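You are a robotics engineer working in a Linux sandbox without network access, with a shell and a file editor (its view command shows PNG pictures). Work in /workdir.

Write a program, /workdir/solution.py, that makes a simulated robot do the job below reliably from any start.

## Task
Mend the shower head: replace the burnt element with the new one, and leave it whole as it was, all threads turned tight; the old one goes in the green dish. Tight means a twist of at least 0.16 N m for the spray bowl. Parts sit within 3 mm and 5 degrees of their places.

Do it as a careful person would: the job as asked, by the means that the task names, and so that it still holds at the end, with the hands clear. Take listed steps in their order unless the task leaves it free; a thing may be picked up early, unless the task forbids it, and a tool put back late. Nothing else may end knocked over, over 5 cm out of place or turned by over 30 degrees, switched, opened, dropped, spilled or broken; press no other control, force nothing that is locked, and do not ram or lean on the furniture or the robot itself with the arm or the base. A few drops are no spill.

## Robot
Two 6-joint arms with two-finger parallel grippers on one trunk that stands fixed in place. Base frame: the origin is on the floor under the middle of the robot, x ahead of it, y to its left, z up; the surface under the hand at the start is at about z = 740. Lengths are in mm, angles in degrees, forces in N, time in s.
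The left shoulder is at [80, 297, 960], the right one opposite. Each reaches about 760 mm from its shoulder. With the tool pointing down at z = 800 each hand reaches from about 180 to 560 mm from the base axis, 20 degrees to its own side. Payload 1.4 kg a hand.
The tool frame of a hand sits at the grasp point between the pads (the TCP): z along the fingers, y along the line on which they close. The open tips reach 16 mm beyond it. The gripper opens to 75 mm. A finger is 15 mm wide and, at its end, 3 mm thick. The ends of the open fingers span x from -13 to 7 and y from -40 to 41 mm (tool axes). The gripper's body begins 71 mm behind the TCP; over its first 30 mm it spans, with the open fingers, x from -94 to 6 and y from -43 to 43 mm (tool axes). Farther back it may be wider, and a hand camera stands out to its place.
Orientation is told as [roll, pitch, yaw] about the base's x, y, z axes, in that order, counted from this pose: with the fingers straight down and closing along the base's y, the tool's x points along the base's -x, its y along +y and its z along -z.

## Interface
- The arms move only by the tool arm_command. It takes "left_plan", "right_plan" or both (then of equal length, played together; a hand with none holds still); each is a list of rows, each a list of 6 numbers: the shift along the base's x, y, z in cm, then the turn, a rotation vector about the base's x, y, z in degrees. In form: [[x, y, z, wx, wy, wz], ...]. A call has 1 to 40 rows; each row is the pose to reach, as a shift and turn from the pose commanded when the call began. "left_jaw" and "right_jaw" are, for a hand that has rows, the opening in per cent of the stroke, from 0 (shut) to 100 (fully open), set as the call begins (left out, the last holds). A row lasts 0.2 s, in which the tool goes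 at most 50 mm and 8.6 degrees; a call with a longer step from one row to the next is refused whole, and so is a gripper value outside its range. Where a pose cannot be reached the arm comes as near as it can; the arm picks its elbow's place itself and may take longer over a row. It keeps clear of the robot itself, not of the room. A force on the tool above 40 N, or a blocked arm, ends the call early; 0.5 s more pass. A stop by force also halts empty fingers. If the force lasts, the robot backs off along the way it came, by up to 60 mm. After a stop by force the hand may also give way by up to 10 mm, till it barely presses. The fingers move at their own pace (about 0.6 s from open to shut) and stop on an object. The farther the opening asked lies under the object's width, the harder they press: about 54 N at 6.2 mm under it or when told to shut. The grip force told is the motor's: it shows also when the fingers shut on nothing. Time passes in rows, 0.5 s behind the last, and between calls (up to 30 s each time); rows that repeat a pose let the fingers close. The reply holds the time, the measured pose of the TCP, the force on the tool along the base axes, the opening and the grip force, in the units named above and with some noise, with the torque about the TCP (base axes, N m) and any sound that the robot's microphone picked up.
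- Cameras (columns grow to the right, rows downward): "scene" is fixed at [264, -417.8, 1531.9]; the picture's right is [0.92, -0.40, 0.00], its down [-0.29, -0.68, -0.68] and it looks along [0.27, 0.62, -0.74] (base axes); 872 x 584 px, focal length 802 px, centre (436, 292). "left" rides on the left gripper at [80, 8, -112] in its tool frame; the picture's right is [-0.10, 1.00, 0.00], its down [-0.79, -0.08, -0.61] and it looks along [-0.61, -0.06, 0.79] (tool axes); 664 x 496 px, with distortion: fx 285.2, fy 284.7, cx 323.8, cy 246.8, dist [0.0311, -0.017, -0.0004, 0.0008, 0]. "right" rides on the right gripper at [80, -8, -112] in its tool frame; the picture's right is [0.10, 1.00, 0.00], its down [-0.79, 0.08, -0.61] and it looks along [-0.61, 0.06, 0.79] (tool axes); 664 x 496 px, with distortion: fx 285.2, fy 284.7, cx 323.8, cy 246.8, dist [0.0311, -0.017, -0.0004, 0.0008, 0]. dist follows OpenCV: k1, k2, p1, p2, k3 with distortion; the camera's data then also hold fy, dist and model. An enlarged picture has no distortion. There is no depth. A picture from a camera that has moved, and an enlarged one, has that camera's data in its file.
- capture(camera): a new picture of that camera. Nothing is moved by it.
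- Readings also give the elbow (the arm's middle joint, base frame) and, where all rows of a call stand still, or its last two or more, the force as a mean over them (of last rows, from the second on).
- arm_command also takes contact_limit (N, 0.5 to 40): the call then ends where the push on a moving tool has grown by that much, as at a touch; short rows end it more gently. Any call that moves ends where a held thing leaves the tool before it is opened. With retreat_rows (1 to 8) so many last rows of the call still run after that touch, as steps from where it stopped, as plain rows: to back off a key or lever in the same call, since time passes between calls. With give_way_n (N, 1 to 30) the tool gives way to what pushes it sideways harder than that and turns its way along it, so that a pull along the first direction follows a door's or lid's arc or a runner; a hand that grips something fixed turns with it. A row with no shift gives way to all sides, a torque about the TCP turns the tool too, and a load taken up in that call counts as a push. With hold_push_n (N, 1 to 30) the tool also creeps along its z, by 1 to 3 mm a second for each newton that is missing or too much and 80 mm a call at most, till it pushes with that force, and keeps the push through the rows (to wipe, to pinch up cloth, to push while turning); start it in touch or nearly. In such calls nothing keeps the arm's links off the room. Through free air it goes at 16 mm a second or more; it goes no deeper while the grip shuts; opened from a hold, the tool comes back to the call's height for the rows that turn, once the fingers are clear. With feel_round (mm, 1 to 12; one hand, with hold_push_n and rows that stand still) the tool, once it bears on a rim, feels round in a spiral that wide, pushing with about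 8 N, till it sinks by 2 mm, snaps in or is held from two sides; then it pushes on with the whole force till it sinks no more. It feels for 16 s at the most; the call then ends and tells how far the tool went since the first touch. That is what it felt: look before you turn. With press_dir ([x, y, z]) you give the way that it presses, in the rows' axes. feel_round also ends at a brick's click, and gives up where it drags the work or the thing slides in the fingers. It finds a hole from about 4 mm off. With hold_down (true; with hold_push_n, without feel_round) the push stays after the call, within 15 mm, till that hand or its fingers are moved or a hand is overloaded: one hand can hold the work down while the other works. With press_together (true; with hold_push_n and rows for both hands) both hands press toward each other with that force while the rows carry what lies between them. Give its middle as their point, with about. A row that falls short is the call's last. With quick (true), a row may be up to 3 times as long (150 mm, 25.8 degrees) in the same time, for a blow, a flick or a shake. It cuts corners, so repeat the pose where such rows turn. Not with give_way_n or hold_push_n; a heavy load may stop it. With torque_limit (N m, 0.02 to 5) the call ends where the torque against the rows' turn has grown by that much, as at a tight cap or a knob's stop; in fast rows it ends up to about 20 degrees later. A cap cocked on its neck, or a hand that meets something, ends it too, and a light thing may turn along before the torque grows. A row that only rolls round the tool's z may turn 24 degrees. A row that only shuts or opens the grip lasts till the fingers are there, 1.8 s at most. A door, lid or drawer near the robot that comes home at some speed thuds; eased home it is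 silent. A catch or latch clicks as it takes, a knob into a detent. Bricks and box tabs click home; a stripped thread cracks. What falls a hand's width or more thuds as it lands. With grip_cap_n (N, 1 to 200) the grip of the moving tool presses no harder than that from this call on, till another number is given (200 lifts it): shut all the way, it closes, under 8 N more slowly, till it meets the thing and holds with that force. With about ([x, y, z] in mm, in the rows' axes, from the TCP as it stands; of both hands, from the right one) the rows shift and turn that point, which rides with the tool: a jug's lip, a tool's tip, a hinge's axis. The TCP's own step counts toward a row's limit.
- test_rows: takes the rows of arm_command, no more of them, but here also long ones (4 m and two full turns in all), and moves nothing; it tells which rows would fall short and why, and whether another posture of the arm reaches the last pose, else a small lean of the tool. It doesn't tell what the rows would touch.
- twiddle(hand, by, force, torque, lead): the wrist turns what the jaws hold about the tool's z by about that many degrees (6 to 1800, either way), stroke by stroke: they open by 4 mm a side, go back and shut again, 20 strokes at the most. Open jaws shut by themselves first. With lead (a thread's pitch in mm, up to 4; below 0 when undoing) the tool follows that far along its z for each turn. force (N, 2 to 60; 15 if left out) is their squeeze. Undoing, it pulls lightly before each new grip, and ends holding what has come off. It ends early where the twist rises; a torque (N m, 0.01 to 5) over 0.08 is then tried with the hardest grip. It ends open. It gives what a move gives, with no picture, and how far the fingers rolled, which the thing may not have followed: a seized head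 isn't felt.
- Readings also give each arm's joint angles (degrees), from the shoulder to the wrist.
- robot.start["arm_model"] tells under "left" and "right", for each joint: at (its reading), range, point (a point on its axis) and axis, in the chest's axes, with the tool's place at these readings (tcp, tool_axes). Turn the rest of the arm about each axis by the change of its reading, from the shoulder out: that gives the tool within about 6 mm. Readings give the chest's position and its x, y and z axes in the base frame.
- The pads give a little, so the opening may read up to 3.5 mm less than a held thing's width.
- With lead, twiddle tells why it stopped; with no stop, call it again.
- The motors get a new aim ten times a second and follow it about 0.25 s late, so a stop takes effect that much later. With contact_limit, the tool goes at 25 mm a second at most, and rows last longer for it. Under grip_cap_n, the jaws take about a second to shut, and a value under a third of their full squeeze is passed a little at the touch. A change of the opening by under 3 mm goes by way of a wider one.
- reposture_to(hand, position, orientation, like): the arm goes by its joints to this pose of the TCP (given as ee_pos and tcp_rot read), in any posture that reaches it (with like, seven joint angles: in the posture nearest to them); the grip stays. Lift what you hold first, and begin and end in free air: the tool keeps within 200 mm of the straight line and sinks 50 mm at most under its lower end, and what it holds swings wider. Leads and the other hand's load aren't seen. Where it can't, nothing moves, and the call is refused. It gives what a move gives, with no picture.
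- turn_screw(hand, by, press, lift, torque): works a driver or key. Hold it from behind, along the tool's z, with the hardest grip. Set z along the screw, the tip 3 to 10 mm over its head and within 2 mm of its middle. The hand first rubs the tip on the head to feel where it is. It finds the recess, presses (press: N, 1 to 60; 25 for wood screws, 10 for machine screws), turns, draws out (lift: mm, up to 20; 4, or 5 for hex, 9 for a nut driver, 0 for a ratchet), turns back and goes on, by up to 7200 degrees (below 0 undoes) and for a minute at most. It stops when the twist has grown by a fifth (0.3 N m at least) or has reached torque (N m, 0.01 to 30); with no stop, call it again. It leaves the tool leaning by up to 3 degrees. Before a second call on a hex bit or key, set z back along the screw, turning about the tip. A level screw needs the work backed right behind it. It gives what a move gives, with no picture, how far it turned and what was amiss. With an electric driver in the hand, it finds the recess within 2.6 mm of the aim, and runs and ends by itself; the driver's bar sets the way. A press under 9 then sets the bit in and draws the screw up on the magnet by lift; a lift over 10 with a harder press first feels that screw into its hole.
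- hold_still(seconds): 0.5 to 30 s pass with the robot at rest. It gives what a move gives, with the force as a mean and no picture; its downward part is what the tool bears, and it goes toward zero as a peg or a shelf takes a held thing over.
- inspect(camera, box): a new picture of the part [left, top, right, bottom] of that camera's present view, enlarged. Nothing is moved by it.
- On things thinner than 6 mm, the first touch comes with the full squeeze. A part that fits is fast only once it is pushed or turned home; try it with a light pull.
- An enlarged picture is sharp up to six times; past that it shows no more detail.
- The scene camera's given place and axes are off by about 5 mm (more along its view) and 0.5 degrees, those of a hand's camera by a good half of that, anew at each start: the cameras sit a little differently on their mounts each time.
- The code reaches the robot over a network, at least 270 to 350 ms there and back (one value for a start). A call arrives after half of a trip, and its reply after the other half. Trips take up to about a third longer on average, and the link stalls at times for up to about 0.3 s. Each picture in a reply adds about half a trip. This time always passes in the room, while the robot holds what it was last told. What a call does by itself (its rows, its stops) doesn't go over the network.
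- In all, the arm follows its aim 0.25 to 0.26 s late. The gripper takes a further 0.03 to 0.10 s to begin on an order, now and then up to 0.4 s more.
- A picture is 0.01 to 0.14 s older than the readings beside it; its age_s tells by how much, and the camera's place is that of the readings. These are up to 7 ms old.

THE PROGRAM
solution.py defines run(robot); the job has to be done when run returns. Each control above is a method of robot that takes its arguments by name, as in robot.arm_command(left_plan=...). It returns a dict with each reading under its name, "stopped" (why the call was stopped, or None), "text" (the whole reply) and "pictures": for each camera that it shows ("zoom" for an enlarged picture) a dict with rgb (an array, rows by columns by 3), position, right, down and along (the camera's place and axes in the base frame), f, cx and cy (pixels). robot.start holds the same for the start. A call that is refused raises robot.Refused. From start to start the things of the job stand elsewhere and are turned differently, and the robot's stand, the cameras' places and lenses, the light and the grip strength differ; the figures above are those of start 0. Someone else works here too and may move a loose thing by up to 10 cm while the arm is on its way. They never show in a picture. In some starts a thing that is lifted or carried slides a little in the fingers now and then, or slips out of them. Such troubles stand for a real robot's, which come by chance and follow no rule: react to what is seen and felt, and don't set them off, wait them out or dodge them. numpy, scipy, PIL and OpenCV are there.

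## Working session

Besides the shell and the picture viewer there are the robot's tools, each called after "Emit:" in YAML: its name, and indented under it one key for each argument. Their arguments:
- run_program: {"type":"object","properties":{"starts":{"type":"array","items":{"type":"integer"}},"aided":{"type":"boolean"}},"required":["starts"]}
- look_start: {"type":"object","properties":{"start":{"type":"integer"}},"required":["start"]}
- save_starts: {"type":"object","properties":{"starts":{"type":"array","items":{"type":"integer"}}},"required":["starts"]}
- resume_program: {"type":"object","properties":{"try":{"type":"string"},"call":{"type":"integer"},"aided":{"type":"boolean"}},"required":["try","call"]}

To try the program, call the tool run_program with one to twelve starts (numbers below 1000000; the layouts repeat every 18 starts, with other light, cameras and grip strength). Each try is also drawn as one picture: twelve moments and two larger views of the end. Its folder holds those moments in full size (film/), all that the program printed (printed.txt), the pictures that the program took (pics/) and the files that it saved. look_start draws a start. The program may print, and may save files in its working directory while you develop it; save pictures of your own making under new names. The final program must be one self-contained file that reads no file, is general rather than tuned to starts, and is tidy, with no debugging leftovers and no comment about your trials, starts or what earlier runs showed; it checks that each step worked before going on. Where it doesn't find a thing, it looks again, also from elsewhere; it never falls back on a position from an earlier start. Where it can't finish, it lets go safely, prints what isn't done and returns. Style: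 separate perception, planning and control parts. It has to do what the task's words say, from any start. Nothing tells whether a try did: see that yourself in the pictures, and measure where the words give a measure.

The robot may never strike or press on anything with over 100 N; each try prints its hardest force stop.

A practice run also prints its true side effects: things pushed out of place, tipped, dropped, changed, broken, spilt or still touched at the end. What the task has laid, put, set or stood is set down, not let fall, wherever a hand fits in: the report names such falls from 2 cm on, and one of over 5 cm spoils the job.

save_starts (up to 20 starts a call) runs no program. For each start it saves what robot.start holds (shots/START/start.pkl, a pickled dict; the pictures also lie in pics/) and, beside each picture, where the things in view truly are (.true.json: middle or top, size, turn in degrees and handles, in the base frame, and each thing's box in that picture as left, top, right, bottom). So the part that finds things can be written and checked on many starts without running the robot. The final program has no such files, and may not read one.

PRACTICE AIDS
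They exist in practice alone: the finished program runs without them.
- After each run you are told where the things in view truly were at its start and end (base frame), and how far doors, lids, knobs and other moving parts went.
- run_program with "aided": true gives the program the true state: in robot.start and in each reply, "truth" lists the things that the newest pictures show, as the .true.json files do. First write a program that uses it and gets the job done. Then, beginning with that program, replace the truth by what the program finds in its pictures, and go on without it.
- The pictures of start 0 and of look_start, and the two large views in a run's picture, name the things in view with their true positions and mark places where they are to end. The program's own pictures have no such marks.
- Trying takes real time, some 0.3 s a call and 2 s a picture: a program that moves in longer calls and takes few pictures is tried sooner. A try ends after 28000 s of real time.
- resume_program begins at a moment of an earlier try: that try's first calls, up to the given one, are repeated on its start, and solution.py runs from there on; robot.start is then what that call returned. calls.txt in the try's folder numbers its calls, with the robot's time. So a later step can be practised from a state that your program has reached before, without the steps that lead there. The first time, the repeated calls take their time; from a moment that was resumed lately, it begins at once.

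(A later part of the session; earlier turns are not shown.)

```bash
cd /workdir; cat src/h_job.py
```

```text
# ======================================================================================
# The job
# ======================================================================================

STROKE = 120.0                                       # what the hand turns the bowl by at a time
FULL_THREAD = 360 * THREAD_LENGTH / THREAD_PITCH
SNUG = 0.5                                           # N m as read, the joints' friction included
PULL = 28.0                                          # what draws an element clear of the socket
TRIES = 8


class Job(Bench):
    """The steps of the repair. Each can be begun again from wherever it went wrong."""

    def __init__(self, robot):
        super().__init__(robot)
        self.watched = None              # the housing as the right camera sees it
        self.undone = 0.0                # how far the bowl is turned from tight
        self.bowl_spin = self.chamber_spin = None
        self.latched = True              # whether the socket's catch holds an element

    def prepare(self):
        self.find_shower_head()
        self.camera_on_dish()
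        self.hunt(self.new)
        for hand in self.hands:
            self.rest(hand)
            hand.calibrate()

    # ---- the right camera's view of the thread

    def watch(self):
        """Brings the right camera to where it sees the side of the housing, and finds it there."""
        hand, place = self.right, self.housing.place
        yaw = bearing(hand.side, place.p) + 20
        hand.travel(Pose(place.p + turn(Z * yaw) @ [-220, 0, 246], attitude(yaw, 36)), self.obstacles(), opening=0)
        top, height = (BOWL, self.thread_height()) if self.at_housing(self.bowl) else (CHAMBER, FLOOR)
        for reach in (100, 10):
            fit = locate(hand.look(place.at(Z * 45), 75 + reach), HOUSING_SIDE.topped(top, height), place, reach)
            place, = hand.level(fit.pose)
        if fit.share < 0.35:
            raise Trouble("the right camera can't make out the housing")
        self.watched = place

    def thread_height(self):
        return BOWL_SEAT + THREAD_PITCH * min(self.undone, FULL_THREAD) / 360

    def see_joint(self, height, reach=8.0):
        """The bowl's pose in the housing, where it is expected at a height, by the right camera."""
        view = self.right.look(self.watched.at(Z * (height + 60) / 2), (height + 60) / 2 + 25 + reach)
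        bowl = sharpened(view, locate(view, BOWL, Pose(self.watched.p + Z * height), reach))
        if bowl.share < 0.3:
            raise Trouble("the right camera can't make out the spray bowl")
        housing = locate(view, HOUSING_SIDE, self.watched, reach, [(BOWL, bowl.pose)], sway=(1.5, 0.3, 0.01))
        return housing.pose.inverse() @ bowl.pose

    def bowl_height(self, expected, reach=8.0):
        """How high the bowl sits on the housing. Both share an axis, which settles their distance."""
        seen = self.see_joint(expected, reach).p
        sight = self.watched.local((self.right.pose @ self.right.eye).p)
        return seen[2] - sight[2] * (seen[:2] @ sight[:2]) / (sight[:2] @ sight[:2])

    # ---- turning the bowl

    def stroke_yaws(self):
        """The yaws, from first to last in the undoing sense, over which the hand turns the bowl."""
        yaws = yaws_around("left", self.housing.place.p)
        knob = self.housing.place.at(Z * (BOWL_SEAT + self.bowl.hold + 10))
        margins = np.array([joint_margin("left", grasp_pose(knob, yaw, self.bowl.lean)) for yaw in yaws])
        count = int(STROKE / 5) + 1
        first = int(np.argmax([margins[k:k + count].min() for k in range(len(yaws) - count + 1)]))
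        return np.linspace(yaws[first], yaws[first] + STROKE, 5)

    def swing_to(self, yaw):
        """Lets go of the knob and swings the hand round it, lifted clear."""
        hand, lift = self.left, 10
        if hand.load:
            self.bowl.place, lift = hand.held.turned(swing(hand.held.axis, Z), hand.pose.at(PAD)), 26
            hand.open(self.bowl.opening)
        lifted = hand.pose.shifted(Z * lift)
        arc = [lifted.turned(turn(Z * a), lifted.at(PAD)) for a in np.linspace(0, yaw - hand.yaw, 20)]
        hand.hop(self.bowl.tool(Grasp(yaw), 18), [lifted], arc, pace=(8.0, BRISK[1]))
        self.sight(hand, self.bowl, 10)

    def rehearse(self, yaws):
        """Swings the open hand round the knob; returns the commands that keep it truly centred."""
        hand, way = self.left, []
        self.home_in(hand, self.bowl, Grasp(yaws[0]), 14, 3.0)
        aim = hand.pose
        for k, yaw in enumerate(yaws):
            if k:
                arc = [aim.turned(turn(Z * a), aim.at(PAD)) for a in np.linspace(0, yaw - yaws[k - 1], 7)]
                hand.follow(arc, origin=aim)
                aim = arc[-1]
                self.sight(hand, self.bowl, 10)
            wanted = self.bowl.tool(Grasp(yaw), 14)
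            way.append(Pose(aim.p + wanted.p - hand.pose.p, wanted.R @ hand.pose.R.T @ aim.R))
        return way

    def grip_knob(self, yaw):
        self.swing_to(yaw)
        self.home_in(self.left, self.bowl, Grasp(yaw), within=2.0)
        self.take(self.left, self.bowl)

    def strokes(self, sense):
        """Turns the bowl stroke by stroke (sense 1 undoes); tells after each whether it met resistance."""
        hand, yaws = self.left, self.stroke_yaws()[::sense]
        if hand.load or abs(hand.yaw - yaws[0]) > 10:
            self.swing_to(yaws[0])
        way = self.rehearse(yaws)
        for _ in range(int(2 * FULL_THREAD / STROKE)):
            self.grip_knob(yaws[0])
            before, limit = hand.yaw, 0.25 if sense < 0 else 0.45 if self.undone > STROKE / 2 else 2.0
            stop = hand.turn_along(way, sense * THREAD_PITCH * STROKE / 360, torque_limit=limit)
            self.undone += hand.yaw - before
            yield stop is not None

    def comes_off(self):
        """Lifts the held bowl a little; if the housing comes along, sets it down again."""
        self.left.shift(Z * 20)
        if self.bowl_height(BOWL_SEAT + THREAD_LENGTH + 10, 14) > BOWL_SEAT + THREAD_LENGTH + 4:
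            self.undone = FULL_THREAD
            return True
        self.left.shift(-Z * 20)
        return False

    def unscrew(self):
        hand, bowl = self.left, self.bowl
        self.watch()
        if self.undone >= FULL_THREAD:
            self.fetch(hand, bowl)
            if self.comes_off():
                return
        else:
            self.reach_for(hand, bowl, Grasp(self.stroke_yaws()[0]))
        if self.bowl_spin is None:
            self.bowl_spin = bowl.place.yaw + FULL_THREAD
            self.adopt(Pose(bowl.place.p - Z * BOWL_SEAT, self.housing.place.R))
        for resisted in self.strokes(1):
            if self.undone > FULL_THREAD - resisted * STROKE and self.comes_off():
                return
        raise Trouble("the spray bowl doesn't come off")

    # ---- taking apart

    def park(self, part, lift):
        """Stands a part aside, lifted clear of what is in the housing, unless it already stands aside."""
        hand = self.left
        if (hand.load is part or self.find(part).place.tilt > 8
                or self.from_housing(part.middle) < part.shape.radius + 130):
            self.fetch(hand, part)
            if self.from_housing(hand.held.p) < 45:
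                hand.shift(Z * lift)
            self.put_aside(hand, hand)

    def on_thread(self):
        """Whether the bowl stands straight on the housing, with no hand on it."""
        return self.left.load is None and self.at_housing(self.find(self.bowl)) and self.bowl.place.tilt < 8

    def remove_bowl(self):
        if self.on_thread():
            self.unscrew()
        self.park(self.bowl, 42)
        self.rest(self.right)

    def remove_chamber(self):
        if self.chamber_spin is None:
            self.chamber_spin = self.chamber.place.yaw
        self.park(self.chamber, 66)

    def see_in_housing(self, hand, part, reach=5.0):
        """Looks at a part and at the housing under it; returns the part's pose in the housing."""
        if hand.load is part:
            if not self.check_grip(hand):
                raise Trouble(f"the {part.name} can't be made out in the fingers")
            part.place = hand.held
        else:
            self.sight(hand, part)
        if part is self.bowl:
            seen = self.see_joint(self.housing.place.local(part.place.p)[2], reach + 5)
            axes = self.housing.place.R
            part.place, = hand.level(part.place, true_axis=axes @ seen.axis)
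            self.housing.place = Pose(part.place.p - axes @ seen.p, axes)
            return seen
        view = hand.look(self.housing.place.at(Z * SOCKET_TOP), 50 + reach)
        others = [(part.shape, part.place)]
        if part is self.chamber:
            others.append((ELEMENT, self.housing.place.shifted(Z * ELEMENT_SEAT)))
        fit = locate(view, HOUSING, self.housing.place, reach, others)
        if fit.share < 0.4:
            raise Trouble("the housing can't be made out")
        self.housing.place, part.place = hand.level(fit.pose, part.place)
        return self.housing.place.inverse() @ part.place

    def brace_yaw(self, hand):
        return bearing(hand.side, self.housing.place.p) + (12 if hand is self.right else -12)

    def brace(self, hand):
        """Holds the housing down with the shut fingers laid on its rim."""
        yaw, housing = self.brace_yaw(hand), copy.copy(self.housing)
        axes = attitude(yaw, 50, 90 if hand is self.right else -90)

        def over_rim(lift):
            tip = housing.place.at(Z * (RIM + lift)) - 38 * turn(Z * yaw) @ X
            return Pose(tip - axes @ Z * FINGERTIP, axes)
        hand.travel(over_rim(60), self.obstacles(), opening=0)
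        for lift, reach in ((22, 55), (6, 8)):
            self.sight(hand, housing, reach)
            hand.hop(over_rim(lift), pace=STEADY)
        hand.press(10, 3.0, hold_down=True)

    def catch_holds(self):
        """Whether the socket holds an element: its catch snaps as it takes and pops as it lets go."""
        for sound in re.findall("snap|pop", self.rig.listen()):
            self.latched = sound == "snap"
        return self.latched

    def housing_follows(self, hand):
        """Looks whether the housing has come up with the lifted element; if so, sets it down again."""
        self.housing.place = Pose(hand.held.p - Z * (ELEMENT_SEAT + PULL / 2), self.housing.place.R)
        seen = self.see_in_housing(hand, hand.load, PULL).p
        self.latched = seen[2] < SOCKET_TOP + 2 and np.hypot(*seen[:2]) < 8
        if self.latched:
            hand.shift(-Z * PULL)
            self.housing.place = Pose(hand.held.p - Z * ELEMENT_SEAT, self.housing.place.R)
        return self.latched

    def pulling_hands(self):
        """The hand that pulls the burnt element, the one that braces, and what keeps them apart."""
        plans = []
        for hand, helper, sense in ((self.left, self.right, -1), (self.right, self.left, 1)):
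            def apart(tool, hand=hand, helper=helper, sense=sense):
                return sense * (tool_yaw(hand.side, tool) - self.brace_yaw(helper)) - 74
            grasp, merit = self.best_grasp(hand, self.burnt, apart)
            grip = self.burnt.tool(grasp).inverse() @ self.burnt.place
            plans.append((min(merit, self.into_dish(hand, grip)[0] - 2), hand, helper, apart))
        return max(plans, key=lambda plan: plan[0])[1:]

    def pull_burnt(self):
        hand, helper, apart = self.pulling_hands()
        self.rest(hand)
        self.brace(helper)
        self.fetch(hand, self.burnt, apart)
        hand.shift(Z * PULL)
        if self.catch_holds() and self.housing_follows(hand):
            raise Trouble("the burnt element doesn't come out")
        hand.shift(Z * 10)
        helper.back_off()
        self.rest(helper)

    def into_dish(self, hand, grip):
        """The merit and the tool pose of the best way to set the burnt element into the dish.

        It can't stand on its pins, so it goes in slanting, with room to lie down across the
        middle; where the dish juts out over the board's edge, it goes on the board's side.
        """
        at = self.housing.place.local(self.dish.p)[:2]
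        inward = np.clip(np.clip(at, BOARD_SPAN[0] + 30, BOARD_SPAN[1] - 30) - at, -12, 12)
        middle = self.dish.p + self.housing.place.R @ [*inward, 0]
        body, obstacles, plans = Body(self.burnt.opening), self.obstacles(self.burnt, self.dish), []
        for yaw, lean, roll in itertools.product((-20, 0, 20), range(12, 55, 6), (-40, -20, 0, 20, 40)):
            tool = Pose(R=attitude(bearing(hand.side, middle) + yaw, lean, roll))
            place = tool @ grip
            foot = middle - 0.8 * min(place.tilt, 28) * unit(flat(place.axis))
            tool = tool.shifted(foot - place.p + Z * (place.p[2] - load_pegs(ELEMENT, place)[:, 2].min()))
            merit = ease(hand.side, [tool.shifted(Z * lift) for lift in (0, 45)], body, obstacles)
            neat = (min(place.tilt, 30) / 8 - max(np.linalg.norm(foot - self.dish.p) - 26, 0)
                    - (abs(yaw) + abs(roll)) / 40)
            plans.append((merit > 0, merit + neat, merit, tool))
        return max(plans, key=lambda plan: plan[:2])[2:]

    def get_over_dish(self, hand):
        """Finds the dish with the hand's own camera."""
        for _ in range(4):
            aimed = self.dish
            self.hover(hand, aimed.p, 250)
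            if not self.see_dish(hand):
                self.see_dish(self.scene)
            elif np.linalg.norm(self.dish.p - aimed.p) < 45:
                return
        raise Trouble("the green dish isn't to be seen")

    def lay_in_dish(self, hand):
        self.get_over_dish(hand)
        self.check_grip(hand)
        merit, tool = self.into_dish(hand, hand.grip)
        if merit < 0:
            self.put_aside(hand, self.left if hand is self.right else self.right)
            raise Trouble("the dish is out of this hand's reach")
        hand.travel(tool.shifted(Z * 24), self.obstacles())
        hand.press(2, 3.6)
        self.burnt.place = hand.held
        self.let_go(hand, self.burnt, 50)

    def burnt_in_dish(self):
        """Looks into the dish; if the burnt element isn't there, looks where else it is."""
        if dish_filled(self.camera_on_dish().look(self.dish.p, 90), self.dish):
            self.burnt.place, self.burnt.missing = Pose(self.dish.p), False
            return True
        self.hunt(self.burnt)
        return np.abs(self.dish.local(self.burnt.middle)[:2]).max() < 45

    def discard_burnt(self):
        burnt = self.burnt
        if self.catch_holds():
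            self.pull_burnt()
        elif burnt in self.unheld():
            if self.burnt_in_dish():
                return
            grip = grasp_pose(Z * burnt.hold, 0, burnt.lean).inverse()
            hand = self.left if self.into_dish(self.left, grip)[0] > 3 else self.right
            self.come_to(hand, burnt, any_way=True)
            self.take(hand, burnt)
        self.lay_in_dish(self.left if self.left.load else self.right)
        if not self.burnt_in_dish():
            raise Trouble("the burnt element isn't in the dish")

    # ---- putting together

    def carry_over(self, hand, top, yaw):
        """Carries the held part, upright, to over the housing, whose contents end at `top`."""
        place = hand.standing_on(self.housing.place.at(Z * (top + HEADROOM)), yaw)
        hand.travel(hand.holding(place), self.obstacles())

    def line_up(self, hand, height, within, spin=None, reach=5.0):
        """Brings the held part over the housing's middle by sight, upright and with a given spin."""
        for attempt in range(8):
            seen = self.see_in_housing(hand, hand.load, 5.0 if attempt else reach)
            twist = 0.0 if spin is None else wrap(spin - seen.yaw)
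            slack = 1 + 0.15 * attempt
            foot = self.housing.place.at(Z * height)
            if abs(twist) > 1.2 * slack or seen.tilt > 2.0 * slack:
                hand.hop(hand.holding(hand.standing_on(foot, hand.yaw + twist)))
            elif np.hypot(*seen.p[:2]) > within * slack or abs(seen.p[2] - height) > 2.5 * slack:
                hand.hop(hand.pose.shifted(foot - hand.held.p))
            else:
                return
            if hand.reading("wrist_force")[2] > 8.5:
                hand.shift(Z * 30)
                raise Trouble(f"the {hand.load.name} catches on something")

    def plugging(self, hand, grip):
        """The merit and the spin of the easier way to plug in the element, held with a grip."""
        obstacles, body = self.obstacles(self.new), Body(self.new.opening)
        return max((ease(hand.side, [self.housing.place @ Pose(Z * h, turn(Z * spin)) @ grip.inverse()
                                     for h in (ELEMENT_SEAT, 65)], body, obstacles), spin) for spin in (0, 180))

    def see_pins(self, hand):
        """Notes how the new element's pins are turned; tells whether they could be seen."""
        new = self.new
        pins = fit_pins(hand.look(new.place.at(Z * PIN_LENGTH), 25), hand.held if hand.load else new.place)
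        if pins.share > 0.4:
            new.place, hand.grip = pins.pose, hand.pose.inverse() @ pins.pose
        return pins.share > 0.4

    def take_new(self, hand):
        """Takes the new element so that the wrist can turn its pins to the socket's holes."""
        new = self.new
        self.come_to(hand, new)

        def pluggable(tool):
            return self.plugging(hand, tool.inverse() @ new.place)[0]
        if self.see_pins(hand) and pluggable(hand.pose) < 7:
            grasp, merit = self.best_grasp(hand, new, pluggable)
            if merit > pluggable(hand.pose) + 1:
                hand.shift(Z * 22)
                self.home_in(hand, new, grasp, 22, 3.0)
                self.home_in(hand, new, grasp)
        self.take(hand, new)

    def clicks_in(self, hand, twist):
        """Lowers the new element's pins onto the holes, and presses it home if they go in."""
        self.line_up(hand, SOCKET_TOP + 3, 0.7, self.plugging(hand, hand.grip)[1] + twist)
        hand.shift(hand.downward(0.1) * (self.housing.place.local(hand.held.p)[2] - SOCKET_TOP + 3.5))
        hand.press(4, 1.8, slant=0.2)
        if self.catch_holds():
            return True
        if self.see_in_housing(hand, self.new).p[2] > SOCKET_TOP - 3.2:
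            hand.shift(Z * 10)
            return False
        hand.press(7, 2.0, slant=0.2)
        if self.catch_holds():
            return True
        hand.shift(Z * PULL)
        return self.housing_follows(hand)

    def take_afresh(self, hand):
        self.put_aside(hand, hand)
        raise Trouble("the new element sits badly in the fingers")

    def insert_new(self):
        hand, new = self.left, self.new
        if self.catch_holds():
            return
        if hand.load is None:
            self.take_new(hand)
        elif not self.check_grip(hand) or angle_between(hand.grip.axis, -Z) > LOW_LEAN + 9:
            self.take_afresh(hand)
        self.stand_up(hand)
        spin = self.plugging(hand, hand.grip)[1]
        self.carry_over(hand, RIM, hand.yaw + wrap(self.housing.place.yaw + spin - hand.held.yaw))
        self.line_up(hand, 60, 4.0, reach=30)
        if not self.see_pins(hand):
            self.take_afresh(hand)
        self.housing.place = fit_holes(hand.look(self.housing.place.at(Z * SOCKET_TOP), 28), self.housing.place)
        if not any(self.clicks_in(hand, twist) for twist in (-0.5, -3.5, 2.5, -6.5, 5.5)):
            raise Trouble("the new element doesn't click in")
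        new.place, new.missing = hand.held, False
        self.let_go(hand, new)
        if not (self.seated(hand, new, ELEMENT_SEAT) and self.catch_holds()):
            raise Trouble("the new element doesn't sit right")

    def seated(self, hand, part, height):
        seen = self.see_in_housing(hand, part, 8)
        return np.linalg.norm(seen.p - Z * height) < 3 and seen.tilt < 4

    def check_catch(self):
        if not self.catch_holds():
            self.new.missing = True
            raise Trouble("the new element has come out of its socket")

    def refit_chamber(self):
        hand, chamber = self.left, self.chamber
        if hand.load is chamber or not self.catch_holds():
            self.park(chamber, 66)
            self.insert_new()
        self.fetch(hand, chamber)
        ahead = bearing(hand.side, self.housing.place.p)
        yaw = hand.yaw + wrap(self.chamber_spin - hand.held.yaw)
        self.carry_over(hand, ELEMENT_SEAT + ELEMENT.height, yaw if abs(yaw - ahead) < 60 else ahead)
        self.check_catch()
        self.line_up(hand, 92, 3.0, reach=25)
        self.line_up(hand, SOCKET_TOP + 4, 0.9)
        hand.press(3, 2.0)
        self.check_catch()
        if self.see_in_housing(hand, chamber).p[2] > FLOOR + 2.5:
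            hand.shift(Z * 60)
            raise Trouble("the chamber doesn't go down over the socket")
        self.let_go(hand, chamber)
        if not self.seated(hand, chamber, FLOOR):
            raise Trouble("the chamber doesn't sit right")

    def seat_bowl(self):
        """Sets the bowl on the thread, turned as it was when it came off, and starts it with a light push."""
        hand, bowl = self.left, self.bowl
        end, _, middle, *_ = self.stroke_yaws()
        self.watch()
        wanted = middle - wrap(self.bowl_spin - bowl.place.yaw)
        self.fetch(hand, bowl, lambda tool: 12 - min(abs(wrap(tool_yaw(hand.side, tool) - wanted)), 30) / 8)
        yaw = middle + wrap(hand.yaw + self.bowl_spin - hand.held.yaw - middle, NOZZLE_PERIOD)
        self.carry_over(hand, FLOOR + CHAMBER.height, yaw)
        self.line_up(hand, 98, 8.0, reach=20)
        hand.hop(hand.holding(hand.standing_on(self.housing.place.at(Z * 58), yaw)))
        self.line_up(hand, 51, 1.0)
        hand.press(3, 2.0)
        if self.see_in_housing(hand, bowl).p[2] > self.thread_height() + 2.5:
            hand.shift(Z * 20)
            raise Trouble("the spray bowl doesn't go down onto the thread")
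        before, axis = hand.yaw, hand.held.p
        hand.follow([hand.pose.turned(turn(Z * a), axis) for a in np.linspace(0, end - before, 15)], **hand.pushing(3))
        self.undone += hand.yaw - before
        if np.linalg.norm(self.see_joint(self.thread_height()).p - Z * self.thread_height()) > 2 and self.comes_off():
            raise Trouble("the thread hasn't taken")

    def snug(self):
        """Twists the bowl on in small steps till it is well tight."""
        hand, yaws = self.left, self.stroke_yaws()
        if hand.yaw < yaws[1]:
            self.grip_knob(yaws[2])
        for _ in range(9):
            before = hand.yaw
            hand.follow([hand.pose.turned(turn(-Z * 2.5), hand.pose.at(PAD))], pace=GENTLE)
            self.undone += hand.yaw - before
            if hand.reading("torque")[2] > SNUG:
                return True
        return False

    def refit_bowl(self):
        hand, bowl = self.left, self.bowl
        if self.on_thread() and self.undone < FULL_THREAD - STROKE:
            self.watch()
            self.reach_for(hand, bowl, Grasp(self.stroke_yaws()[-1]))
        else:
            if hand.load or self.at_housing(bowl) or bowl.place.tilt > 8:
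                self.undone = FULL_THREAD
                self.remove_bowl()
            self.seat_bowl()
        for resisted in self.strokes(-1):
            if resisted or self.undone < FULL_THREAD / 2:
                height = self.bowl_height(self.thread_height())
                if height > max(self.thread_height() + 3, BOWL_SEAT + THREAD_LENGTH - 1.5):
                    self.undone = FULL_THREAD
                    raise Trouble("the thread hasn't taken")
                if resisted and height < BOWL_SEAT + 1.5 and self.snug():
                    break
        else:
            raise Trouble("the spray bowl doesn't get tight")
        bowl.place = hand.held
        self.let_go(hand, bowl, 45)

    # ---- running the steps

    def free_hands(self):
        """After a mishap: lets go of what the housing holds fast and takes the empty hands away."""
        for hand in self.hands:
            part = hand.load
            if part is None:
                if hand.pose.p[2] < BOARD_TOP + 140:
                    hand.back_off()
            elif self.from_housing(hand.held.p) < 45 and self.housing.place.local(hand.held.p)[2] < RIM + 3:
                if part is self.bowl or (part.shape is ELEMENT and self.catch_holds()):
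                    part.place = hand.held
                    self.let_go(hand, part)
        for hand in self.hands[::-1]:
            self.rest(hand)

    def attempt(self, step):
        for number in range(TRIES):
            try:
                if number:
                    self.free_hands()
                step()
                return True
            except Trouble as trouble:
                print(f"Trouble: {trouble}")
        return False

    def withdraw(self):
        """Puts down whatever is still held and takes both hands away."""
        for hand in self.hands:
            if hand.load:
                self.put_aside(hand, hand)
            self.rest(hand)

    def work(self):
        steps = [(self.prepare, "finding the parts"),
                 (self.remove_bowl, "taking off the spray bowl"),
                 (self.remove_chamber, "taking out the chamber"),
                 (self.discard_burnt, "putting the burnt element in the dish"),
                 (self.insert_new, "plugging in the new element"),
                 (self.refit_chamber, "putting back the chamber"),
                 (self.refit_bowl, "screwing the spray bowl on tight")]
        left_over = [words for _, words in itertools.dropwhile(lambda step: self.attempt(step[0]), steps)]
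        if left_over:
            self.attempt(self.free_hands)
        if not self.attempt(self.withdraw):
            left_over.append("taking the hands away")
        print(f"Not done: {', '.join(left_over)}." if left_over else "The shower head is mended.")


def run(robot):
    Job(robot).work()
```

```bash
cd /workdir; cat src/f_control.py src/e_plan.py
```

```text
# ======================================================================================
# Control
# ======================================================================================

FULL_OPENING = 75.0
BRISK, STEADY, GENTLE = (30.0, 7.0), (16.0, 5.0), (6.0, 3.0)      # mm and degrees a row
HOP = 12.0
HEADROOM = 28.0                        # under what is carried, which may slide down in the fingers


class Trouble(Exception):
    """A step that didn't work."""


class Lost(Trouble):
    """A part is no longer where it was expected, in the hand or on the board."""


class Rig:
    """The link to the robot, with its latest readings."""

    def __init__(self, robot):
        self.robot = robot
        self.readings = dict(robot.start)
        self.sounds = ""
        self.wide = {name: View(picture) for name, picture in robot.start["pictures"].items()}
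        self.gains = {name: white_balance(view) for name, view in self.wide.items()}

    def call(self, control, **arguments):
        try:
            reply = getattr(self.robot, control)(**arguments)
        except self.robot.Refused as refusal:
            raise Trouble(f"{control} was refused: {refusal}") from refusal
        self.readings.update(reply)
        self.sounds += "".join(line for line in reply["text"].splitlines() if line.startswith("heard"))
        return reply

    def listen(self):
        """What was heard since the last listening."""
        sounds, self.sounds = self.sounds, ""
        return sounds

    def picture(self, name, point=None, radius=None):
        """A camera's whole picture, or an enlarged one of a ball (in the camera's frame)."""
        if point is None:
            picture = self.call("capture", camera=name)["pictures"][name]
        else:
            wide, depth = self.wide[name], max(point[2], 40.0)
            half = wide.size / 2 * np.clip(2 * wide.f * radius / depth / wide.size[1], 1 / 6, 1)
            middle = np.clip(wide.centre + wide.f * point[:2] / depth, half, wide.size - half)
            box = [int(round(edge)) for edge in (*(middle - half), *(middle + half))]
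            picture = self.call("inspect", camera=name, box=box)["pictures"]["zoom"]
        return balanced(picture, self.gains[name])


class SceneCamera:
    """The fixed camera; `offset` makes it agree with the left hand."""

    def __init__(self, rig):
        self.rig = rig
        self.offset = np.zeros(3)

    def look(self, point=None, radius=None):
        local = None if point is None else self.rig.wide["scene"].camera.local(point - self.offset)
        picture = self.rig.picture("scene", local, radius)
        return View(picture, camera=camera_of(picture).shifted(self.offset))


class Hand:
    """One arm with its gripper and camera.

    The joints read a few degrees off, so poses are levelled by `tilt`, which is taken from
    upright parts that the camera sees, and the camera's place is set right on the fingers.
    """

    def __init__(self, rig, side):
        self.rig, self.side = rig, side
        self.tilt = np.eye(3)
        self.eye = self.mount = self.pose.inverse() @ rig.wide[side].camera
        self.load = self.grip = self.grip_width = None

    def reading(self, name):
        return self.rig.readings[f"{self.side}_{name}"]

    @property
    def pose(self):
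        axes = Rotation.from_euler("xyz", self.reading("tcp_rot"), degrees=True).as_matrix()
        return Pose(self.reading("ee_pos"), self.tilt @ axes @ FINGERS_DOWN)

    @property
    def yaw(self):
        """The heading of the fingers, counted the way that the wrist can turn."""
        return tool_yaw(self.side, self.pose)

    @property
    def width(self):
        return float(self.reading("width"))

    @property
    def held(self):
        return self.pose @ self.grip

    @property
    def body(self):
        return Body(self.width, self.load and self.load.shape, self.grip)

    def look(self, point=None, radius=None, masked=True):
        local = None if point is None else (self.pose @ self.eye).local(point)
        picture = self.rig.picture(self.side, local, radius)
        tool = camera_of(picture) @ self.mount.inverse()
        self.rig.readings[f"{self.side}_ee_pos"] = tool.p
        self.rig.readings[f"{self.side}_tcp_rot"] = Rotation.from_matrix(tool.R @ FINGERS_DOWN).as_euler("xyz", True)
        hulls = [self.pose.at(hull) for hull in hand_hulls(self.width)] if masked else []
        return View(picture, hulls, self.pose @ self.eye)

    def calibrate(self):
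        """Finds where the camera really sits, from the outline of the open fingers."""
        view = self.look(self.pose.at(Z * -12), 50, masked=False)
        fit = locate(view, finger_outline(FULL_OPENING), self.pose, 8, sway=(4, 0.05, 0.05))
        if fit.share > 0.6:
            self.eye = fit.pose.inverse() @ view.camera
        return fit.share > 0.6

    def level(self, seen, *others, true_axis=Z):
        """Takes a part whose true axis is known as the plumb line; returns the poses set right."""
        correction = swing(seen.axis, true_axis)
        self.tilt = correction @ self.tilt
        return [pose.turned(correction, self.pose.p) for pose in (seen, *others)]

    def play(self, poses, origin=None, **options):
        """Plays poses as rows, counted from `origin` (the present pose). Returns why it stopped."""
        origin = origin or self.pose
        for first in range(0, len(poses), 40):
            rows = [[*map(float, (pose.p - origin.p) / 10), *map(float, turn_vector(pose.R @ origin.R.T))]
                    for pose in poses[first:first + 40]]
            reply = self.rig.call("arm_command", **{f"{self.side}_plan": rows}, **options)
            if reply["stopped"]:
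                return reply["stopped"]
            origin = poses[first:first + 40][-1]
        return None

    def follow(self, *legs, pace=STEADY, origin=None, opening=None, **options):
        """Goes along legs, each a list of poses, at an even pace and comes to rest."""
        if opening is not None:
            options[f"{self.side}_jaw"] = float(np.clip(100 * opening / FULL_OPENING, 0, 100))
        rows = [origin or self.pose]
        for leg in legs:
            rows += paced(rows[-1], leg, *pace)
        stop = self.play(rows[1:] + rows[-1:], origin, **options)
        if self.load and self.width < self.grip_width / 2:
            part, self.load = self.load, None
            part.lose(self.held)
            raise Lost(f"the {part.name} slipped out of the fingers")
        return stop

    def hop(self, goal, *before, pace=GENTLE, **options):
        """Goes to a pose nearby, always with the same descent: the joints' friction then acts alike."""
        up = HOP * unit(Z - 0.25 * unit(flat(goal.p - ARM_BASES[self.side])))
        start = before[-1][-1] if before else self.pose
        rise = [start.shifted(Z * max(goal.p[2] + up[2] - start.p[2], 0))]
        descent = [[goal.shifted(up * share)] for share in (1, 0.55, 0.25, 0.1, 0)]
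        return self.follow(*before, rise, *descent, pace=pace, **options)

    def shift(self, offset, pace=GENTLE, **options):
        return self.follow([self.pose.shifted(offset)], pace=pace, **options)

    def back_off(self):
        """Lifts the empty fingers off whatever they touch, then draws them back."""
        lifted = self.pose.shifted(Z * 45)
        self.follow([lifted], [lifted.shifted(-70 * lifted.axis)])

    def travel(self, goal, obstacles, opening=None):
        """Goes to a pose over whatever stands in the way."""
        body = self.body if opening is None else Body(max(opening, self.width))
        way = route(self.side, self.pose, goal, body, obstacles, HEADROOM)
        stop = self.follow(way, pace=STEADY if self.load else BRISK, opening=opening)
        if np.linalg.norm(self.pose.p - goal.p) > 30:
            raise Trouble(f"the {self.side} hand didn't get to its goal ({stop or 'out of reach'})")

    def turn_along(self, way, rise, **options):
        """Turns the hand round a knob along a rehearsed way, rising meanwhile."""
        poses = []
        for f in np.linspace(0, len(way) - 1, 40):
            k = min(int(f), len(way) - 2)
            a, b = way[k], way[k + 1]
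            axes = turn((f - k) * turn_vector(b.R @ a.R.T)) @ a.R
            pad = a.at(PAD) + (f - k) * (b.at(PAD) - a.at(PAD)) + Z * rise * f / (len(way) - 1)
            poses.append(Pose(pad - axes @ PAD, axes))
        return self.follow(poses[1:], origin=poses[0], **options)

    def holding(self, place):
        """The tool pose that has the load at a pose."""
        return place @ self.grip.inverse()

    def standing_on(self, spot, yaw):
        """The load's pose when it stands on a spot, with the hand at a yaw."""
        return Pose(spot, turn(Z * (yaw - self.yaw)) @ swing(self.held.axis, Z) @ self.held.R)

    def lying_on(self, spot, yaw):
        """The load's pose when it lies on a spot; one that stands is tipped away from the hand."""
        shape, axis = self.load.shape, self.held.axis
        top = flat(axis) if self.held.lying else turn(Z * self.yaw) @ X * axis[2]
        axes = turn(Z * (yaw - self.yaw)) @ swing(axis, unit(top) - Z * shape.taper) @ self.held.R
        return Pose(spot + Z * shape.radius - axes @ Z * shape.height / 2, axes)

    def open(self, opening):
        self.load = None
        self.follow([self.pose], opening=opening)

    def close(self, force):
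        self.follow([self.pose], opening=0, grip_cap_n=float(force))

    def downward(self, slant):
        """A way down that draws back by `slant` a mm: leaning fingers tend to push outward."""
        return turn(Z * self.yaw) @ [-slant, 0, -1]

    def pushing(self, force, slant=0.0):
        """The options with which a move keeps up a downward push."""
        return {"hold_push_n": float(force), "press_dir": unit(self.downward(slant)).tolist()}

    def press(self, force, seconds=1.0, slant=0.0, **options):
        """Creeps down till the tool pushes with a force."""
        return self.play([self.pose] * int(seconds * 5), **self.pushing(force, slant), **options)


# ======================================================================================
# Planning
# ======================================================================================

ARM_BASES = {"left": np.array([60.0, 300.0, 960.0]), "right": np.array([60.0, -300.0, 960.0])}
UPPER_ARM, FOREARM = 264.0, 252.2
PAD = np.array([0.0, 0.0, 8.0])        # the point of the tool frame that goes onto a part's axis
CAMERA = np.array([87.0, 0.0, -121.0])


def bearing(side, point):
    return heading(np.asarray(point) - ARM_BASES[side])


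def tool_yaw(side, tool):
    """The heading of a tool pose, within half a turn of the arm's own."""
    return bearing(side, tool.p) + wrap(heading(tool.R[:, 1]) - 90 - bearing(side, tool.p))


def joint_margin(side, tool):
    """How far the arm stays from its nearest limit (mm of reach or degrees of a wrist joint)."""
    wrist = tool.at([-43.9, 0, -166.3])
    out = unit(flat(wrist - ARM_BASES[side]))
    across = np.cross(Z, out)
    pointing = unit(tool.axis - (tool.axis @ across) * across)
    span = wrist - 73.7 * pointing - ARM_BASES[side] - 20 * out
    length = min(np.linalg.norm(span), UPPER_ARM + FOREARM - 0.01)
    bend = np.arccos(np.clip((FOREARM ** 2 + length ** 2 - UPPER_ARM ** 2) / (2 * FOREARM * length), -1, 1))
    pitch = np.degrees(np.arctan2(span[2], span @ out) - bend - np.arctan2(pointing[2], pointing @ out)) - 14.15
    sideways = np.degrees(np.arcsin(tool.axis @ across))
    roll = angle_between(across - (across @ tool.axis) * tool.axis, tool.R[:, 1])
    return min(UPPER_ARM + FOREARM - np.linalg.norm(span), span @ out - 90,
               84 - abs(wrap(pitch)), 88 - abs(sideways), 118 - roll)


def grasp_pose(point, yaw, lean, roll=0.0):
    """The tool pose that has the pads at a point."""
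    axes = attitude(yaw, lean, roll)
    return Pose(point - axes @ PAD, axes)


class Body:
    """The hand and its load as upright pegs: a point of the tool frame, a radius and a depth."""

    def __init__(self, width, load=None, grip=None):
        finger = [(0, 2, 11, 7), (-10, 4, -10, 16), (-5, 13, -50, 15), (-45, 13, -50, 18), (-78, 10, -60, 16)]
        balls = [(x, side * (width / 2 + y), z, r) for x, y, z, r in finger for side in (-1, 1)]
        balls += [(*CAMERA, 24), (40, 0, -121, 12), (-20, 0, -100, 36), (-65, 0, -100, 36), (-44, 0, -166, 45)]
        self.balls = np.array(balls, float)
        self.load, self.grip = load, grip

    def pegs(self, tool):
        """Rows of x, y, lowest z and radius."""
        radii = self.balls[:, 3]
        pegs = np.column_stack([tool.at(self.balls[:, :3]) - np.outer(radii, Z), radii])
        if self.load:
            pegs = np.vstack([pegs, load_pegs(self.load, tool @ self.grip)])
        return pegs


def load_pegs(shape, pose):
    droop = shape.radius * np.hypot(*pose.axis[:2])
    return np.array([[*(pose.at(Z * h) - Z * droop), shape.radius] for h in (0, shape.height)])


class Obstacles:
    """What stands on the board, as upright posts (x, y, top, radius), and the card behind it."""

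    def __init__(self, posts=(), board=None):
        self.posts = np.array(posts, float).reshape(-1, 4)
        self.board = board

    def gaps(self, pegs):
        """Sideways and upward gaps between each peg and each post."""
        apart = np.linalg.norm(pegs[:, None, :2] - self.posts[:, :2], axis=2)
        return apart - pegs[:, None, 3] - self.posts[:, 3], pegs[:, None, 2] - self.posts[:, 2]

    def clearance(self, pegs):
        room = np.maximum(*self.gaps(pegs)).min(initial=100.0)
        if self.board:
            room = min(room, (BOARD_SPAN[1, 0] + 15 - self.board.local(pegs[:, :3])[:, 0] - pegs[:, 3]).min())
        return room

    def lift(self, pegs, margin):
        """How far the pegs must rise to keep the margin from the board and from all posts."""
        sideways, upward = self.gaps(pegs)
        return margin - min(upward[sideways < margin + 10].min(initial=1e3), pegs[:, 2].min() - BOARD_TOP)


def between(side, start, goal, fractions):
    """Poses on the way from start to goal, swinging round the arm's base."""
    base = ARM_BASES[side]
    polar = np.array([[bearing(side, pose.p), np.linalg.norm(flat(pose.p - base)), pose.p[2] - base[2],
                       tool_yaw(side, pose)] for pose in (start, goal)])
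    first, last = (turn(-Z * yaw) @ pose.R for yaw, pose in zip(polar[:, 3], (start, goal)))
    rest = turn_vector(last @ first.T)
    poses = []
    for f in fractions:
        angle, radius, height, yaw = polar[0] + f * (polar[1] - polar[0])
        poses.append(Pose(base + turn(Z * angle) @ [radius, 0, height], turn(Z * yaw) @ turn(f * rest) @ first))
    return poses


def relieved(side, tool):
    """The tool pose, leaning outward as far as the arm needs it."""
    if joint_margin(side, tool) > 10:
        return tool
    across = np.cross(unit(flat(tool.p - ARM_BASES[side])), Z)
    lean = max(range(0, 41, 4), key=lambda a: min(joint_margin(side, tool.turned(turn(across * a))), 10) - a / 8)
    return tool.turned(turn(across * lean))


def raised(poses, body, obstacles, margin):
    """Poses of a way, lifted into one hump over the obstacles."""
    needed = np.array([pose.p[2] + max(obstacles.lift(body.pegs(pose), margin), 0) for pose in poses])
    steps = np.arange(len(poses))
    sloped = (needed - 14.0 * np.maximum(np.abs(steps[:, None] - steps) - 1, 0)).max(1)
    heights = np.maximum(sloped, np.minimum(np.maximum.accumulate(needed), np.maximum.accumulate(needed[::-1])[::-1]))
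    return [pose.shifted(Z * (z - pose.p[2])) for pose, z in zip(poses, heights)]


def route(side, start, goal, body, obstacles, margin):
    """A low way over the obstacles: straight up, across and straight down, as needed."""
    sweep = np.linalg.norm(flat(goal.p - start.p)) + 2.5 * np.linalg.norm(turn_vector(goal.R @ start.R.T))
    poses = raised(between(side, start, goal, np.linspace(0, 1, int(sweep / 12) + 2)), body, obstacles, margin)
    return raised([relieved(side, pose) for pose in poses], body, obstacles, margin) + [goal]


def paced(start, poses, step, angle):
    """Poses along a way at an even pace: at most `step` mm and `angle` degrees apart."""
    way = [start] + list(poses)
    turns = [turn_vector(b.R @ a.R.T) for a, b in zip(way, way[1:])]
    costs = [max(np.linalg.norm(b.p - a.p) / step, np.linalg.norm(w) / angle, 1e-6)
             for a, b, w in zip(way, way[1:], turns)]
    marks = np.r_[0, np.cumsum(costs)]
    result = []
    for mark in np.linspace(0, marks[-1], int(np.ceil(marks[-1])) + 1)[1:]:
        k = min(np.searchsorted(marks, mark) - 1, len(costs) - 1)
        f = (mark - marks[k]) / costs[k]
        result.append(Pose(way[k].p + f * (way[k + 1].p - way[k].p), turn(f * turns[k]) @ way[k].R))
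    return result


def ease(side, poses, body, obstacles):
    """A merit of a set of tool poses: negative if one is out of reach or touches something."""
    reach = min(joint_margin(side, pose) for pose in poses) - 6
    room = min(obstacles.clearance(body.pegs(pose)) for pose in poses) - 4
    worst = min(reach, room, min(pose.at(CAMERA)[2] for pose in poses) - BOARD_TOP - 38)
    return worst if worst < 0 else np.sqrt(min(reach, 40)) + np.sqrt(min(room, 25))


def viewpoint(side, point, distance):
    """The tool pose from which the camera looks down on a point, past the fingers, as steeply as it can."""
    yaw, tools = bearing(side, point), []
    for lean in range(10, 51, 5):
        axes = attitude(yaw, lean)
        tools.append(Pose(point - axes @ (CAMERA + distance * turn(-Y * 12) @ Z), axes))
    return max(tools, key=lambda tool: min(joint_margin(side, tool), 15))


def resting_pose(side, eye):
    """Where a hand waits: swung outward to where its arm hides the least of the board from `eye`."""
    base, outward = ARM_BASES[side], np.sign(ARM_BASES[side][1])
    sights = unit(np.array([[x, y, BOARD_TOP + 40] for x in range(380, 641, 40) for y in range(-280, 361, 40)]) - eye)

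    def hidden(yaw):
        arm = base - eye + np.array([[r, 0, z] for r in (80, 160, 240) for z in (0, 90, 180, 270)]) @ turn(Z * yaw).T
        return np.mean(np.linalg.norm(np.cross(arm[:, None], sights), axis=2).min(0) < 70)
    yaw = min(outward * np.array([60, 85, 110, 130]), key=lambda yaw: round(hidden(yaw), 1))
    return Pose(base + turn(Z * yaw) @ X * 225, attitude(yaw, 5))


def yaws_around(side, point, spread=115):
    return bearing(side, point) + np.arange(-spread, spread + 1, 5.0)
```

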